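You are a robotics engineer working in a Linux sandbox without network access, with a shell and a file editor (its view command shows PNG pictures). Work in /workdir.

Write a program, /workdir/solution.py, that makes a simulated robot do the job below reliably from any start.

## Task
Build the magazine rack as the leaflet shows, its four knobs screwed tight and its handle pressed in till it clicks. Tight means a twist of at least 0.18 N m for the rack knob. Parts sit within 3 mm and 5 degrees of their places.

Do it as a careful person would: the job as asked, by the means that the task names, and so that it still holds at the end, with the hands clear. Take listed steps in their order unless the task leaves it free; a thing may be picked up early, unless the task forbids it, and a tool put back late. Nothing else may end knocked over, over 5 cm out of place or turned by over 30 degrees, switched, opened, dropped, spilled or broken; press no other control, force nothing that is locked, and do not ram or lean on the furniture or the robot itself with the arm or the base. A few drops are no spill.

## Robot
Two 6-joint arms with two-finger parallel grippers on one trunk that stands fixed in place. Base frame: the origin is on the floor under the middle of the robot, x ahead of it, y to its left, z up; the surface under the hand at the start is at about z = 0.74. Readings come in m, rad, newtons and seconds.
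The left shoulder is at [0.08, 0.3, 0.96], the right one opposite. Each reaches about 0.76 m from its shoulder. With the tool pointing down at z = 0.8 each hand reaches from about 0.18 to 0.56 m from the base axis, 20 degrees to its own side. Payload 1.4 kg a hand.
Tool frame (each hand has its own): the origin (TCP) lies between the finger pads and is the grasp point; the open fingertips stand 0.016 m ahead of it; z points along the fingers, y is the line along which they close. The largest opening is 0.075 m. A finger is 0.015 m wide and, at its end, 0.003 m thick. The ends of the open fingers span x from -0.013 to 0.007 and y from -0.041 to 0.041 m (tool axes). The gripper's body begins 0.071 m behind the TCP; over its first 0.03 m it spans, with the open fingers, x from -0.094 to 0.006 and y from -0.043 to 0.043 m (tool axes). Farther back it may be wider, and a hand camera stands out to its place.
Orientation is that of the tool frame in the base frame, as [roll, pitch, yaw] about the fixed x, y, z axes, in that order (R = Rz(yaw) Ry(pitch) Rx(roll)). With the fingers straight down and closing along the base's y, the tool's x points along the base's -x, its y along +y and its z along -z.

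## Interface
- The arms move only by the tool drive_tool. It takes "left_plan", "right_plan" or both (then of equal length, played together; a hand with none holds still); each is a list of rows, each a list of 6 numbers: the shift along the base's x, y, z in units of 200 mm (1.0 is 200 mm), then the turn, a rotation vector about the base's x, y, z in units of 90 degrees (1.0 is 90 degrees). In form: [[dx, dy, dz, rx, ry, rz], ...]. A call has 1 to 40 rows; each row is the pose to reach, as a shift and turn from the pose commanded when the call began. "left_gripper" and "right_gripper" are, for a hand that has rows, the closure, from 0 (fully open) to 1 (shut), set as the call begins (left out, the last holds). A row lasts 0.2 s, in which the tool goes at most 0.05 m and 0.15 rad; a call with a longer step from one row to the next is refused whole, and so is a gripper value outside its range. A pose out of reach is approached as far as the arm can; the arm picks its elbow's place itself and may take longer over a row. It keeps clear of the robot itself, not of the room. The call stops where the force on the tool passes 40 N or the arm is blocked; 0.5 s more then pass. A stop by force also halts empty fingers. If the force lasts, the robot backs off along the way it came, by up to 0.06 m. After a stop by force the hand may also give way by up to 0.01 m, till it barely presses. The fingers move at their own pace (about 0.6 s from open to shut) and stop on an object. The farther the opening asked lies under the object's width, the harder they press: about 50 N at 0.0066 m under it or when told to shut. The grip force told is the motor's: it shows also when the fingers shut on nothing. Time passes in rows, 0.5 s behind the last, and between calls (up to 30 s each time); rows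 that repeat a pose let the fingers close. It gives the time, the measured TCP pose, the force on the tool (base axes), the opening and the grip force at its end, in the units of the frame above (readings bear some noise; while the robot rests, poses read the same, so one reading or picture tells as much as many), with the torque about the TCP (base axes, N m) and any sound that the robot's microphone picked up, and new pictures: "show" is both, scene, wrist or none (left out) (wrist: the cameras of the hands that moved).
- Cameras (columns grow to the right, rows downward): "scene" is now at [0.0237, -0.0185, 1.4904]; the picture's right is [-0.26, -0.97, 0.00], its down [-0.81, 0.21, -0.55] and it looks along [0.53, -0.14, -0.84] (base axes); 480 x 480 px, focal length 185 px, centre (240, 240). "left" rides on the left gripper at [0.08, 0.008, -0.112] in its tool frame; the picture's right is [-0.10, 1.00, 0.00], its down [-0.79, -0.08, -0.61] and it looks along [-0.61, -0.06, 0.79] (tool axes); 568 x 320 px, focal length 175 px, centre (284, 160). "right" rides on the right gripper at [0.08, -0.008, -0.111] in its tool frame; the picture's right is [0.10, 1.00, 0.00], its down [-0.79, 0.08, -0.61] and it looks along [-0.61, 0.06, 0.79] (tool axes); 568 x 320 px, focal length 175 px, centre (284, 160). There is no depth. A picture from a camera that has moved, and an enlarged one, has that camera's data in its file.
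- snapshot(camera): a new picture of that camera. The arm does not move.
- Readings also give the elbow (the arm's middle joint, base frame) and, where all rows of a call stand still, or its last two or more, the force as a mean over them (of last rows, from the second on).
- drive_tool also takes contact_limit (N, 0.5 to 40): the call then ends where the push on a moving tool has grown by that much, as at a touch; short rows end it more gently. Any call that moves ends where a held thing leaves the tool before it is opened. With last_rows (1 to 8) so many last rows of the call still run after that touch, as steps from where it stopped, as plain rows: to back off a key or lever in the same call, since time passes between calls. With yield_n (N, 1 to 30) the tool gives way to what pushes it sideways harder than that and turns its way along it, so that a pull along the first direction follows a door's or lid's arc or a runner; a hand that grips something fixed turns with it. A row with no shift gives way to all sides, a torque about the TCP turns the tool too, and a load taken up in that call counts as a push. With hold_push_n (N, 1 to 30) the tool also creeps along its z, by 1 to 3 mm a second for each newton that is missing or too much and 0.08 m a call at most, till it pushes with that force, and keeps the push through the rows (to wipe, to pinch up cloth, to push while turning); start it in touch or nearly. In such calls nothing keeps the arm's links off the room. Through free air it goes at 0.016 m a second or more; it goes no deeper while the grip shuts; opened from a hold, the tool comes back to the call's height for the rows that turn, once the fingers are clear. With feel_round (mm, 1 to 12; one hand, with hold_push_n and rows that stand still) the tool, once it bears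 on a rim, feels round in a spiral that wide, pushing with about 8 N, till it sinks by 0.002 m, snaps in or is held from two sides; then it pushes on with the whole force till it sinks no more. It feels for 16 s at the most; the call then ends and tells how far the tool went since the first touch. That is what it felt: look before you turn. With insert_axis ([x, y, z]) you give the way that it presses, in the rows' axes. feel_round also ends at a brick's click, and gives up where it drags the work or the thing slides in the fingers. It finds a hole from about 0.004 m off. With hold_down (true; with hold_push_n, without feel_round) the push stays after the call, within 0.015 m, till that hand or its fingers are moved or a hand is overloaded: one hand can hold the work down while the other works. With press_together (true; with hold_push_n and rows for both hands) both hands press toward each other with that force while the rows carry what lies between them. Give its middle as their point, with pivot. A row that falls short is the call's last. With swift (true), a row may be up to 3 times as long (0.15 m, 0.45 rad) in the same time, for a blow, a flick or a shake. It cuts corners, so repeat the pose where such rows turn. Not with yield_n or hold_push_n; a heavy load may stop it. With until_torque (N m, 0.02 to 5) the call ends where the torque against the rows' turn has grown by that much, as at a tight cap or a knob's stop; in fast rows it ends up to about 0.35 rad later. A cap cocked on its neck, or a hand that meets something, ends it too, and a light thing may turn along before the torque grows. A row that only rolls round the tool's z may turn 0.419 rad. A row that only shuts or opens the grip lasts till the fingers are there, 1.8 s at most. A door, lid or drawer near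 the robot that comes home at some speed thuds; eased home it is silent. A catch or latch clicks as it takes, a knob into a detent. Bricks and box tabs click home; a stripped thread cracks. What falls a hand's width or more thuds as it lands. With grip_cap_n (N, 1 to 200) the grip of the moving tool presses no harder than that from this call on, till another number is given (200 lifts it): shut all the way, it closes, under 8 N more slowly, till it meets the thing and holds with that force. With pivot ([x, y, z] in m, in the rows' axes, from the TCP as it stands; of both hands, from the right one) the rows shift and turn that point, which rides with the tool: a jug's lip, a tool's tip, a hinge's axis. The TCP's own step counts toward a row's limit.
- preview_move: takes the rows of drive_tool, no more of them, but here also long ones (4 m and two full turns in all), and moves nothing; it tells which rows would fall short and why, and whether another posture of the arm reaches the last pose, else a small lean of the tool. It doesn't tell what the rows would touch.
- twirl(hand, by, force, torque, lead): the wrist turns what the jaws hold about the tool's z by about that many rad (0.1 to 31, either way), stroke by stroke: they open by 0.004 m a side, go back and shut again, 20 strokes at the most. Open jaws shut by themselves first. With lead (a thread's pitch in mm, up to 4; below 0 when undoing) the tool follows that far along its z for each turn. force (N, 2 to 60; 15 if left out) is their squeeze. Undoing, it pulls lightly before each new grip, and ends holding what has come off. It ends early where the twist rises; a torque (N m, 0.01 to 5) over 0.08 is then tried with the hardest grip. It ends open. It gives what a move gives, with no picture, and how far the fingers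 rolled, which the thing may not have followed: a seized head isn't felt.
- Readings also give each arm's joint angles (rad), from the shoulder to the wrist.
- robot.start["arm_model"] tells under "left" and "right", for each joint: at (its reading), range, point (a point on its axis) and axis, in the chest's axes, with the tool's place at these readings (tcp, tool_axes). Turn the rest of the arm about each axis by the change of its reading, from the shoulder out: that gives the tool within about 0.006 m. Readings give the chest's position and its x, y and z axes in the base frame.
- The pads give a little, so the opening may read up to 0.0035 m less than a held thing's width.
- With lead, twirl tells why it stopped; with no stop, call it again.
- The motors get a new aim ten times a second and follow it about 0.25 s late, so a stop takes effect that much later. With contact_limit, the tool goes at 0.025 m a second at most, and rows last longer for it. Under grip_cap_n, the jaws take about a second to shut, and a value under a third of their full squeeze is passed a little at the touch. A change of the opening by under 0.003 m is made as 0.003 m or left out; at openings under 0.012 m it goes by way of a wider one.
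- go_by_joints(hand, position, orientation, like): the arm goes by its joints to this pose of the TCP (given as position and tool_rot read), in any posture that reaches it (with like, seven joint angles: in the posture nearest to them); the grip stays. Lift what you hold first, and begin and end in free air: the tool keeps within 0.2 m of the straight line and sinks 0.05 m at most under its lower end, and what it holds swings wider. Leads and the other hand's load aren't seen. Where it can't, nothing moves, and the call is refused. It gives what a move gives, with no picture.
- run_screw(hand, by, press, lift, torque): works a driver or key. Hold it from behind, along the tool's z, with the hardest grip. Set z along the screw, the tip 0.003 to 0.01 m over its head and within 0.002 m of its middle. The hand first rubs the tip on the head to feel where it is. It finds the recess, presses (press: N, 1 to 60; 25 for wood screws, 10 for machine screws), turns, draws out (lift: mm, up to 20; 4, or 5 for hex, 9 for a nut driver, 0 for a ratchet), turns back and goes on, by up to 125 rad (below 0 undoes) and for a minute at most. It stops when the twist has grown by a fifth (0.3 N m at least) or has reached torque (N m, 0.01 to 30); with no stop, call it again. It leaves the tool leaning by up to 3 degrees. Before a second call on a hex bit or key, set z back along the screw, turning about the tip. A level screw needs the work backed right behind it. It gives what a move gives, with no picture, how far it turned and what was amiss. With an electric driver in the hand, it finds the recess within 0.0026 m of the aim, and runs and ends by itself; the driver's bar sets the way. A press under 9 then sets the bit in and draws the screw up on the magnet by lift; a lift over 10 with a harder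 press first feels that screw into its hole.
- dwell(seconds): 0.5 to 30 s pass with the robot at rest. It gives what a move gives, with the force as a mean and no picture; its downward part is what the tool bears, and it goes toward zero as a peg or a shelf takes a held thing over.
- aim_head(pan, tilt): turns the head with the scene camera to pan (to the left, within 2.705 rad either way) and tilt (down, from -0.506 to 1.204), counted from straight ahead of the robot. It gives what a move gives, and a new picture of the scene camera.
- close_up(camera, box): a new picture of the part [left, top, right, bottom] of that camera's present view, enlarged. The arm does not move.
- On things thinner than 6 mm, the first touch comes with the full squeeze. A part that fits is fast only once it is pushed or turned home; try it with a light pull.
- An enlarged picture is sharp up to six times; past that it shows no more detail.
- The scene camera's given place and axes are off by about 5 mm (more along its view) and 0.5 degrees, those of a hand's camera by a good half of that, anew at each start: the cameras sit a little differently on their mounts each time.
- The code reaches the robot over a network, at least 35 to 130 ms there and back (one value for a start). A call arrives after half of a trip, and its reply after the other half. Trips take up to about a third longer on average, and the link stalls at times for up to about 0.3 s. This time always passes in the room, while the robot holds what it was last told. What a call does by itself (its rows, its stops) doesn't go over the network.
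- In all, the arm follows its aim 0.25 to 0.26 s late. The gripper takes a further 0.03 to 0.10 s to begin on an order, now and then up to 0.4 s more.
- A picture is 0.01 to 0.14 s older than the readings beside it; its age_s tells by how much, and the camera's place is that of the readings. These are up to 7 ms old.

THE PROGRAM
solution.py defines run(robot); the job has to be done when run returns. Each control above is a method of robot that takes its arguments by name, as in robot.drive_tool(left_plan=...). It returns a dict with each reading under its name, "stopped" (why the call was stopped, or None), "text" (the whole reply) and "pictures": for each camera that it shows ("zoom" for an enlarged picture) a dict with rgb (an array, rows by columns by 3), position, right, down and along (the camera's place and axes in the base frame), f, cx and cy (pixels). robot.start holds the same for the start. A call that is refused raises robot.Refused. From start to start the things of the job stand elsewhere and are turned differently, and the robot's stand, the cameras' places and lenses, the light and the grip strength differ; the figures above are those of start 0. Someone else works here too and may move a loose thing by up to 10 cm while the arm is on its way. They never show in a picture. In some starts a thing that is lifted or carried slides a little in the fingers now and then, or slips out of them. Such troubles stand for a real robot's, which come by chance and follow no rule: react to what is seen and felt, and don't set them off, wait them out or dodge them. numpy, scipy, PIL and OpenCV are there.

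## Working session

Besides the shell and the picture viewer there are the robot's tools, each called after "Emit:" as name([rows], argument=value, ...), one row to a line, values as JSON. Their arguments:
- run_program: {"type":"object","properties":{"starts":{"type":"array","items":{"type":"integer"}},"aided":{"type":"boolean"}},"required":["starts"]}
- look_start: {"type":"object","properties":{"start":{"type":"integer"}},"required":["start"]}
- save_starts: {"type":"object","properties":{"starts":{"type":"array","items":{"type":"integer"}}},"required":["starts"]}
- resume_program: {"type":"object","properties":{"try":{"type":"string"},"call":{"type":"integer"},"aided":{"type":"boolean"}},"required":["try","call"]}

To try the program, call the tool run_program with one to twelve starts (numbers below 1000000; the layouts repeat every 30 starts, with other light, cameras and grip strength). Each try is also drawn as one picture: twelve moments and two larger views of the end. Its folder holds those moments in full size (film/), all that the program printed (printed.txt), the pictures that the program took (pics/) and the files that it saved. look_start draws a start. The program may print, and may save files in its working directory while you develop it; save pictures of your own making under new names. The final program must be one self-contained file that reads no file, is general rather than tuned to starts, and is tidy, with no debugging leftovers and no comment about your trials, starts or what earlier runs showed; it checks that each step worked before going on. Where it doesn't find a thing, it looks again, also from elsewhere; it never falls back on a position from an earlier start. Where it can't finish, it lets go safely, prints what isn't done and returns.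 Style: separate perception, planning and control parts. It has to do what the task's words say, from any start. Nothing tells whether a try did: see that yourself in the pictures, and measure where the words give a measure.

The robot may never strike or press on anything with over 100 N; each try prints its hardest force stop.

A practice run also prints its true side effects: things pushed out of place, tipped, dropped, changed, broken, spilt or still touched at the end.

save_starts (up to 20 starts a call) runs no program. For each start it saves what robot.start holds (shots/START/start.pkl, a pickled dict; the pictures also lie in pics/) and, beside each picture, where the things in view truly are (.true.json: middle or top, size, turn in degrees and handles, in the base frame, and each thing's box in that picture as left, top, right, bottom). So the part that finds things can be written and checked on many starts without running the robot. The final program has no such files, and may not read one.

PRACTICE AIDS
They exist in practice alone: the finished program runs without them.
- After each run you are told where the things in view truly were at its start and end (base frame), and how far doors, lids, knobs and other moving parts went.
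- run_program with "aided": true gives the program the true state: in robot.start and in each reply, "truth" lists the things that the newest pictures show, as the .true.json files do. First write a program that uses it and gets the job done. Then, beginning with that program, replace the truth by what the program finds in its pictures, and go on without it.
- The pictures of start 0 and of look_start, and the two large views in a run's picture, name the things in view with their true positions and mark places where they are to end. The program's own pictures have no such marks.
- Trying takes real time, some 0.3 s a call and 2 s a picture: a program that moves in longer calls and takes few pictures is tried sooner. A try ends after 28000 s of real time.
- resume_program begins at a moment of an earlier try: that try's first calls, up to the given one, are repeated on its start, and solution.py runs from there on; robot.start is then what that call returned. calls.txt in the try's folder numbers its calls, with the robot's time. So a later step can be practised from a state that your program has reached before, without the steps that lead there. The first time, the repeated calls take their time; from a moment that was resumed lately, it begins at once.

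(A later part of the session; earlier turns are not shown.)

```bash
    """How good a pose is to come down to from some height: minus infinity if it is out of reach or blocked."""
    margin = min(hand.kinematics.margin(pose), hand.kinematics.margin(raised(pose, rise)))
    if margin < JOINT_MARGIN:
        return -np.inf
    gap = min(arm_gap(hand, raised(pose, height), opening, beads) for height in (0, rise / 2, rise))
    if gap < 3 * MM:
        return -np.inf
    joints = hand.kinematics.joints(pose)
    return min(gap, 18 * MM) / (6 * MM) + min(margin, 0.22) / 0.1 - 0.3 * abs(joints[5]) - 0.3 * abs(joints[4])


def best_heading(hand, place, tilt, opening, beads, rise, spans=range(-90, 91, 15)):
    """The merit and the tool pose for an upright round thing, which may be held from any side."""
    ahead = hand.kinematics.heading_to(place)
    poses = [tool_pose(place, ahead + span * DEG, tilt) for span in spans]
    return max(((merit(hand, pose, opening, beads, rise), pose) for pose in poses), key=lambda option: option[0])


def best_of(options, complaint):
    """The rest of the option whose first item, its merit, is greatest."""
    options = [option for option in options if option[0] > -np.inf]
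    if not options:
        raise Trouble(complaint)
    return max(options, key=lambda option: option[0])[1:]


# ---- The base

def base_gap(world, pose, beads):
    """The room round the base at a pose, on the table and beside the beads."""
    half = np.array(BASE_SIZE[:2]) / 2
    beside = (box_distance(apply(inverse(pose), beads[:, :3])[:, :2], -half, half) - beads[:, 3]).min()
    top = np.array(world.table.shape.size[:2]) / 2
    corners = apply(inverse(world.table.pose), footprint(pose, BASE_SIZE))[:, :2]
    return min(beside, 4 * (4 * MM - box_distance(corners, -top, top).max()))


def plan_base_way(world):
    """Poses that slide the base to where both hands can work over it from straight above."""
    beads = world.obstacles(but=world.things(world.base) + world.knobs)
    beads = beads[beads[:, 2] < TABLE_Z + 0.05]
    places = [(x, y, yaw * DEG) for x in np.arange(0.33, 0.5, 0.006) for y in np.arange(-0.12, 0.121, 0.008)
              for yaw in range(78, 103, 4)]

    def cost(x, y, yaw):
        gap = base_gap(world, on_table(x, y, yaw), beads)
        return (((x - 0.33) / 0.05) ** 2 + (y / 0.05) ** 2 + ((yaw - np.pi / 2) / (8 * DEG)) ** 2
                + (max(0.035 - gap, 0) / 0.012) ** 2 + 1000 * max(0.01 - gap, 0))

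    goal = np.array(min(places, key=lambda place: cost(*place)))
    start = np.r_[world.base.place[:2], yaw_of(world.base.pose)]
    goal[2] = start[2] + wrap(goal[2] - start[2], np.pi)

    def way(via):
        stops = [on_table(*place) for place in (start, via, goal)]
        return line(stops[0], stops[1], 0.012) + line(stops[1], stops[2], 0.012)

    def way_cost(poses):
        return 0.1 * len(poses) + sum((max(0.02 - base_gap(world, pose, beads), 0) / 0.01) ** 2 for pose in poses)

    vias = [(x, (start[1] + goal[1]) / 2 + aside, yaw) for x in np.linspace(start[0], goal[0], 5)
            for aside in np.arange(-0.06, 0.061, 0.015) for yaw in np.linspace(start[2], goal[2], 5)]
    return min(map(way, vias), key=way_cost)


POST_GRIP_HEIGHT, POST_OPENING, POST_RISE = 0.118, 0.040, 0.07


def plan_drag(world, way):
    """A grip for each hand on a post, one at either end of the base, and how many poses of the way they can go."""
    base, ranges = world.base, {}
    beads = world.obstacles(but=world.things(base))
    for (side, hand), post in itertools.product(world.hands.items(), POSTS):
        place = apply(base.pose, (*post, POST_GRIP_HEIGHT))
        others = np.vstack([b.beads() for b in world.things(base)])
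        others = np.vstack([beads, others[norm(others[:, :2] - place[:2]) > 0.012]])
        options = [(0, -np.inf, None)]
        for tilt, span in itertools.product(range(15, 60, 10), range(-75, 76, 15)):
            pose = tool_pose(place, hand.kinematics.heading_to(place) + span * DEG, tilt * DEG)
            worth = merit(hand, pose, POST_OPENING, others, 0.02)
            if worth > -np.inf:
                grip = inverse(base.pose) @ pose
                poses = [step @ grip for step in way]
                count = len(list(itertools.takewhile(
                    lambda p: in_reach(hand, p) and hand_gap(p, POST_OPENING, beads) > 8 * MM, poses)))
                options.append((count, worth - tilt / 40, grip))
        ranges[side, post] = options
    plans = []
    for left, right in itertools.product(POSTS, POSTS):
        count = min(max(option[0] for option in ranges[key]) for key in (("left", left), ("right", right)))
        apart = apply(base.pose, (*left, 0)) - apply(base.pose, (*right, 0))
        ends_apart = apply(way[-1], (*left, 0)) - apply(way[-1], (*right, 0))
        if left[0] != right[0] and count and apart[1] > -0.03 and ends_apart[1] > 0:
            best = {side: max((o for o in ranges[side, post] if o[0] >= count), key=lambda o: o[1])
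                    for side, post in (("left", left), ("right", right))}
            plans.append((10 * count + sum(o[1] for o in best.values()), {s: o[2] for s, o in best.items()}, count))
    return best_of(plans, "the posts of the base are out of reach")


# ---- The knobs

KNOB_GRIP_HEIGHT, KNOB_OPENING, KNOB_RISE = 0.020, 0.042, 0.05


def knob_grip(hand, foot, tilt, beads, spans=range(-90, 91, 15)):
    """The merit and the tool pose for a knob that stands at foot."""
    height = KNOB_GRIP_HEIGHT - 0.006 * np.sin(tilt) ** 2
    worth, pose = best_heading(hand, np.add(foot, UP * height), tilt, KNOB_OPENING, beads, KNOB_RISE, spans)
    return worth, pose @ shift(x=0.008 * np.sin(tilt))


def finished_rack_beads(pose):
    rails = [Body("rail", RAIL, pose @ shift(0, y, POST_TOP)).beads() for y in (-ROW_Y, ROW_Y)]
    knobs = [Body("knob", KNOB, pose @ shift(x, y, POST_TOP + RAIL_SIZE[2])).beads() for x, y in POSTS]
    return np.vstack([Body("base", BASE, pose).beads()] + rails + knobs)


def distance_from_way(places, way):
    half = np.array(BASE_SIZE[:2]) / 2
    return np.min([box_distance(apply(inverse(pose), places)[..., :2], -half, half) for pose in way], 0)


def knobs_in_the_way(world, way):
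    """The knobs that the base would push, or that no hand could take from above once the rack stands."""
    def stays(knob):
        beads = np.vstack([world.obstacles(but=[knob, world.base] + world.spindles + world.rails),
                           finished_rack_beads(way[-1])])
        return (distance_from_way(knob.place, way) > min(0.026, distance_from_way(knob.place, [world.base.pose]) - MM)
                and any(knob_grip(hand, knob.place, 0, beads)[0] > 1.5 for hand in world.hands.values()))

    return [knob for knob in world.knobs if world.known(knob) and knob.parent is None and not stays(knob)]


def plan_knob_move(world, knob, way):
    """The hand, and its poses to take a knob and to set it down at a free spot beside the base's way."""
    now = world.obstacles(but=[knob])
    later = np.vstack([world.obstacles(but=[knob, world.base] + world.spindles + world.rails),
                       finished_rack_beads(way[-1])])
    spots = np.array([(x, y, TABLE_Z) for x in np.arange(0.25, 0.6, 0.015) for y in np.arange(-0.6, 0.6, 0.015)])
    top, low = np.array(world.table.shape.size[:2]) / 2, now[now[:, 2] < TABLE_Z + 0.05]
    room = np.min([(cdist(spots[:, :2], low[:, :2]) - low[:, 3]).min(1), distance_from_way(spots, way),
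                   -box_distance(apply(inverse(world.table.pose), spots)[:, :2], -top, top)], 0)
    options = []
    for hand in world.hands.values():
        foot = hand.kinematics.foot
        crowd = sum(other.place[1] * foot[1] > 0 for other in world.knobs
                    if other is not knob and distance_from_way(other.place, way) > 0.026)
        appeal = 60 * np.minimum(room, 0.055) - norm(spots - knob.place) - 2 * abs(norm((spots - foot)[:, :2]) - 0.33)
        appeal[room < 0.032] = -np.inf
        for tilt in np.array([0, 12, 25, 35, 42]) * DEG:
            worth, take = knob_grip(hand, knob.place, tilt, now)
            if worth == -np.inf:
                continue
            for k in np.argsort(-appeal)[:24:2]:
                worth_there, leave = knob_grip(hand, spots[k], tilt, now, range(-90, 91, 30))
                worth_later = knob_grip(hand, spots[k], 0, later, range(-90, 91, 30))[0]
                total = min(worth, worth_there, worth_later) + appeal[k] - 2 * tilt - 2.0 * (crowd >= 2)
                options.append((total, hand, take, leave))
            if worth > 3.5 and any(option[0] > -np.inf and option[1] is hand for option in options):
                break
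    return best_of(options, "a knob cannot be moved out of the way")


# ---- The spindles

SPINDLE_GRIP_HEIGHT, SPINDLE_OPENING = 0.112, 0.028
SPINDLE_FLOOR = 0.008


def plan_spindle(world, hand, seat):
    """The spindle that is best to take, and the tool poses to take it and to seat it."""
    place = apply(world.base.pose, (*seat, SPINDLE_FLOOR + SPINDLE_GRIP_HEIGHT))
    waiting = [s for s in world.spindles if s.parent is world.tray and world.known(s)]
    waiting.sort(key=lambda spindle: norm(spindle.place - world.base.place))
    beads, options = world.obstacles(hand), []
    for tilt in np.arange(10, 41, 5) * DEG:
        worth_there, leave = best_heading(hand, place, tilt, SPINDLE_OPENING, beads, 0.05, range(-45, 46, 15))
        for rank, spindle in enumerate(waiting[:3] if worth_there > -np.inf else []):
            worth, take = best_heading(hand, apply(spindle.pose, UP * SPINDLE_GRIP_HEIGHT), tilt, SPINDLE_OPENING,
                                       world.obstacles(hand, [spindle]), 0.06, range(-45, 46, 15))
            options.append((worth + worth_there - 4 * tilt - 0.5 * rank, spindle, take, leave))
    return best_of(options, "no spindle can be brought to its hole")


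# ---- The rails and the handle

def plan_crosswise(world, hand, body, seat, height, opening, rise):
    """Tool poses to take a long part across its middle and to hold it at its seat, either way round."""
    beads, options = world.obstacles(hand, [body]), []
    for tilt, near, far in itertools.product(np.arange(0, 56, 5) * DEG, (0, np.pi), (0, np.pi)):
        grip = tool_pose(UP * height, near, tilt)
        take, leave = body.pose @ grip, seat @ turn(z=far) @ grip
        if in_reach(hand, take, leave):
            worth = merit(hand, take, opening, beads, rise) + merit(hand, leave, opening, beads, rise)
            options.append((worth - 3 * tilt, take, seat @ turn(z=far)))
    return best_of(options, f"the {body.name} cannot be brought to its place")


EOF
./py - <<'EOF'
from ed import *
sub('p1_model.py','from scipy.spatial import ConvexHull\n','from scipy.sparse.csgraph import dijkstra\nfrom scipy.spatial import ConvexHull\nfrom scipy.spatial.distance import cdist\n')
EOF
cat > layouts.py <<'EOF'
from dev import *
from lay import things
def make(s):
    W=World({h:Hand(h,[.06,y,.96]) for h,y in(('left',.3),('right',-.3))});T=things(s)
    for h in W.hands.values(): h.camera.local=shift(.08,0,-.11);h.set(rest_pose(h),.04)
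    P=lambda t:on_table(*t['centre'][:2],t['yaw']*DEG);G=lambda n:[t for t in T if t['name']==n]
    W.base.put(P(G('magazine rack base')[0]));W.stand.put(P(G('rack handle')[0]))
    for b,t in zip(W.rails+W.knobs,G('rack rail')+G('rack knob')): b.put(P(t))
    sp=G('spindle');R=turn(z=sp[0]['yaw']*DEG);X=apply(inverse(R),[t['centre'] for t in sp]);c=apply(R,(X.min(0)+X.max(0))/2);W.tray.put(on_table(*c[:2],sp[0]['yaw']*DEG))
    p=pickle.load(open(f'shots/{s}/start.pkl','rb'))['pictures']['scene'];top=TopView([View(p,Body('s',pose=camera_pose(p)))],0)
    W.table.local,W.table.shape=find_table(top);W.leaflet.local,W.leaflet.shape=find_leaflet(top,W.table);W.missing=[]
    return W
def draw(W,im=None,col=None):
    if im is None: im=np.full((300,480,3),255,np.uint8)
    for b in W.things()+[W.table]:
        poly(im,footprint(b.pose,b.shape.size),col or (0,0,0))
    poly(im,apply(W.leaflet.pose,W.leaflet.shape.solids[0].corners[[0,2,6,4]]),(150,150,150))
    return im
def poly(im,X,col): cv2.polylines(im,[np.c_[240-X[:,1]*350,360-X[:,0]*350].astype(np.int32)],True,col,1)
EOF
cat > exp/a8.py <<'EOF'
from layouts import *
ims=[]
for s in range(20):
    W=make(s);im=draw(W);t=time.time();way=plan_base_way(W);g=way[-1]
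    out=f'{s} goal {g[:2,3].round(3)} {yaw_of(g)/DEG:.0f} n={len(way)} '
    try:
        for k in knobs_in_the_way(W,way):
            h,a,b=plan_knob_move(W,k,way);k.put(b@inverse(a)@k.pose);out+=f'{h.side[0]}{180-lean_of(a)/DEG:.0f} '
        for p in way: poly(im,footprint(p,BASE_SIZE),(200,200,255))
        while way:
            gr,n=plan_drag(W,way);out+=f'| drag {n} '+' '.join(f'{180-lean_of(x)/DEG:.0f}' for x in gr.values());W.base.put(way[n-1]);way=way[n:]
        draw(W,im,(255,0,0))
        if yaw_of(W.base.pose)<0: W.base.put(W.base.pose@turn(z=np.pi))
        out+=' sp';L,Rh=W.hands['left'],W.hands['right']
        for seat in sorted(SPINDLE_HOLES,key=lambda p:(p[1],p[0])):
            sp,a,b=plan_spindle(W,L,seat);sp.put(W.base.pose@shift(*seat,SPINDLE_FLOOR),W.base);out+=f' {180-lean_of(a)/DEG:.0f}'
        out+=' rail'
        for r,y in zip(W.rails,(-ROW_Y,ROW_Y)):
            a,seat=plan_crosswise(W,Rh,r,W.base.pose@shift(0,y,POST_TOP),.019,.038,.05);r.put(seat,W.base);out+=f' {180-lean_of(a)/DEG:.0f}'
        a,seat=plan_crosswise(W,Rh,W.handle,W.base.pose@shift(0,0,.006),GRIP_HEIGHT,.045,.055);out+=f' handle {180-lean_of(a)/DEG:.0f}'
        out+=' studs '+str([round(max(h.kinematics.margin(tool_pose(apply(W.base.pose,(*p,.19)),h.kinematics.heading_to(apply(W.base.pose,(*p,.19))),0)) for h in W.hands.values()).item(),2) for p in POSTS])
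    except Trouble as e: out+=' !!'+str(e)
    print(out,round(time.time()-t));cv2.putText(im,str(s),(5,20),0,.6,(0,0,0));ims.append(im)
show(ims,cols=4)
EOF
./py exp/a8.py
```

```text
0 goal [ 0.33  -0.048] -90 n=12 l0 r0 r25 | drag 12 15 15 sp 30 20 10 15 15 10 20 15 rail 5 0 handle 25 studs [0.3, 0.42, 0.2, 0.38] 9
1 goal [0.384 0.   ] -90 n=11 l0 l0 r0  !!a knob cannot be moved out of the way 3
2 goal [0.33  0.016] -90 n=20 r0 r0 l0 l0 | drag 20 15 15 sp 15 10 10 15 15 10 10 15 rail 15 5 handle 25 studs [0.25, 0.4, 0.28, 0.41] 8
3 goal [0.372 0.   ] 90 n=12 l0 r0 r0 | drag 12 15 15 sp 25 15 10 15 25 20 15 15 rail 20 5 handle 25 studs [0.15, 0.37, 0.15, 0.37] 6
4 goal [0.42  0.064] 90 n=26 l25 r12 r0 | drag 26 45 15 sp 25 15 15 10 15 10 10 15 rail 40 20 handle 45 studs [-0.14, 0.23, 0.04, 0.35] 9
5 goal [0.33 0.  ] 90 n=18 l0 r0 l0 r0 | drag 18 15 15 sp 20 10 10 15 15 10 15 15 rail 10 0 handle 35 studs [0.26, 0.4, 0.26, 0.4] 8
6 goal [0.33 0.04] -90 n=14 r0 r25 | drag 14 15 15 sp 15 10 10 15 15 10 10 15 rail 20 5 handle 25 studs [0.21, 0.38, 0.3, 0.41] 7
7 goal [ 0.33  -0.008] -90 n=17 l0 l0 r0 r0 | drag 17 15 15 sp 20 10 10 15 15 10 10 15 rail 10 !!the rail cannot be brought to its place 8
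8 goal [ 0.414 -0.04 ] -90 n=16 r35 l0 l25 | drag 16 25 15 sp 35 30 25 20 25 10 15 25 rail 25 15 handle 45 studs [0.03, 0.35, -0.14, 0.28] 6
9 goal [0.366 0.032] -90 n=16 l0 r12 r0 | drag 16 15 15 sp 20 10 20 20 15 10 25 25 rail 25 5 handle 25 studs [0.12, 0.35, 0.21, 0.39] 9
10 goal [0.33  0.016] -90 n=12 l0 r0 r0 | drag 12 15 15 sp 15 10 10 15 15 10 15 15 rail 15 5 handle 30 studs [0.25, 0.4, 0.28, 0.41] 10
11 goal [ 0.366 -0.008] -90 n=19 r0 r42 l0 l0 | drag 19 25 15 sp 25 20 10 15 15 10 10 15 rail 15 5 handle 30 studs [0.18, 0.38, 0.16, 0.37] 8
12 goal [ 0.366 -0.032] -90 n=18 l0 l0 r0 r0 | drag 18 25 15 sp 30 20 15 15 15 10 15 15 rail 15 5 handle 45 studs [0.21, 0.39, 0.12, 0.35] 10
13 goal [0.378 0.   ] -90 n=15 l0 r0 r25 | drag 15 15 15 sp 25 20 10 15 15 10 10 15 rail 20 5 handle 25 studs [0.13, 0.37, 0.13, 0.37] 9
14 goal [0.366 0.   ] -90 n=15 l42 r0 l12 | drag 15 15 15 sp 25 15 10 15 15 10 10 15 rail 15 5 handle 35 studs [0.17, 0.38, 0.17, 0.38] 11
15 goal [0.372 0.   ] 90 n=24 r0 r25 | drag 24 15 55 sp 25 15 10 10 15 10 10 15 rail 20 5 handle 25 studs [0.15, 0.37, 0.15, 0.37] 9
16 goal [ 0.372 -0.032] 90 n=26 r0 r35 | drag 26 15 45 sp 30 25 15 15 15 10 15 15 rail 15 0 handle 25 studs [0.19, 0.39, 0.09, 0.35] 9
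17 goal [0.372 0.   ] -90 n=14 r0 r0 | drag 14 15 15 sp 25 20 10 15 15 10 10 20 rail 20 5 handle 25 studs [0.15, 0.37, 0.15, 0.37] 7
18 goal [ 0.33  -0.008] -90 n=14 l12 l0 r0 r0 | drag 14 15 15 sp 20 10 10 15 15 10 10 15 rail 10 0 handle 20 studs [0.27, 0.41, 0.25, 0.4] 9
19 goal [0.372 0.   ] -90 n=10 l0 r0 r0 | drag 10 15 15 sp 25 15 10 15 15 10 10 15 rail 20 10 handle 25 studs [0.15, 0.37, 0.15, 0.37] 8
```

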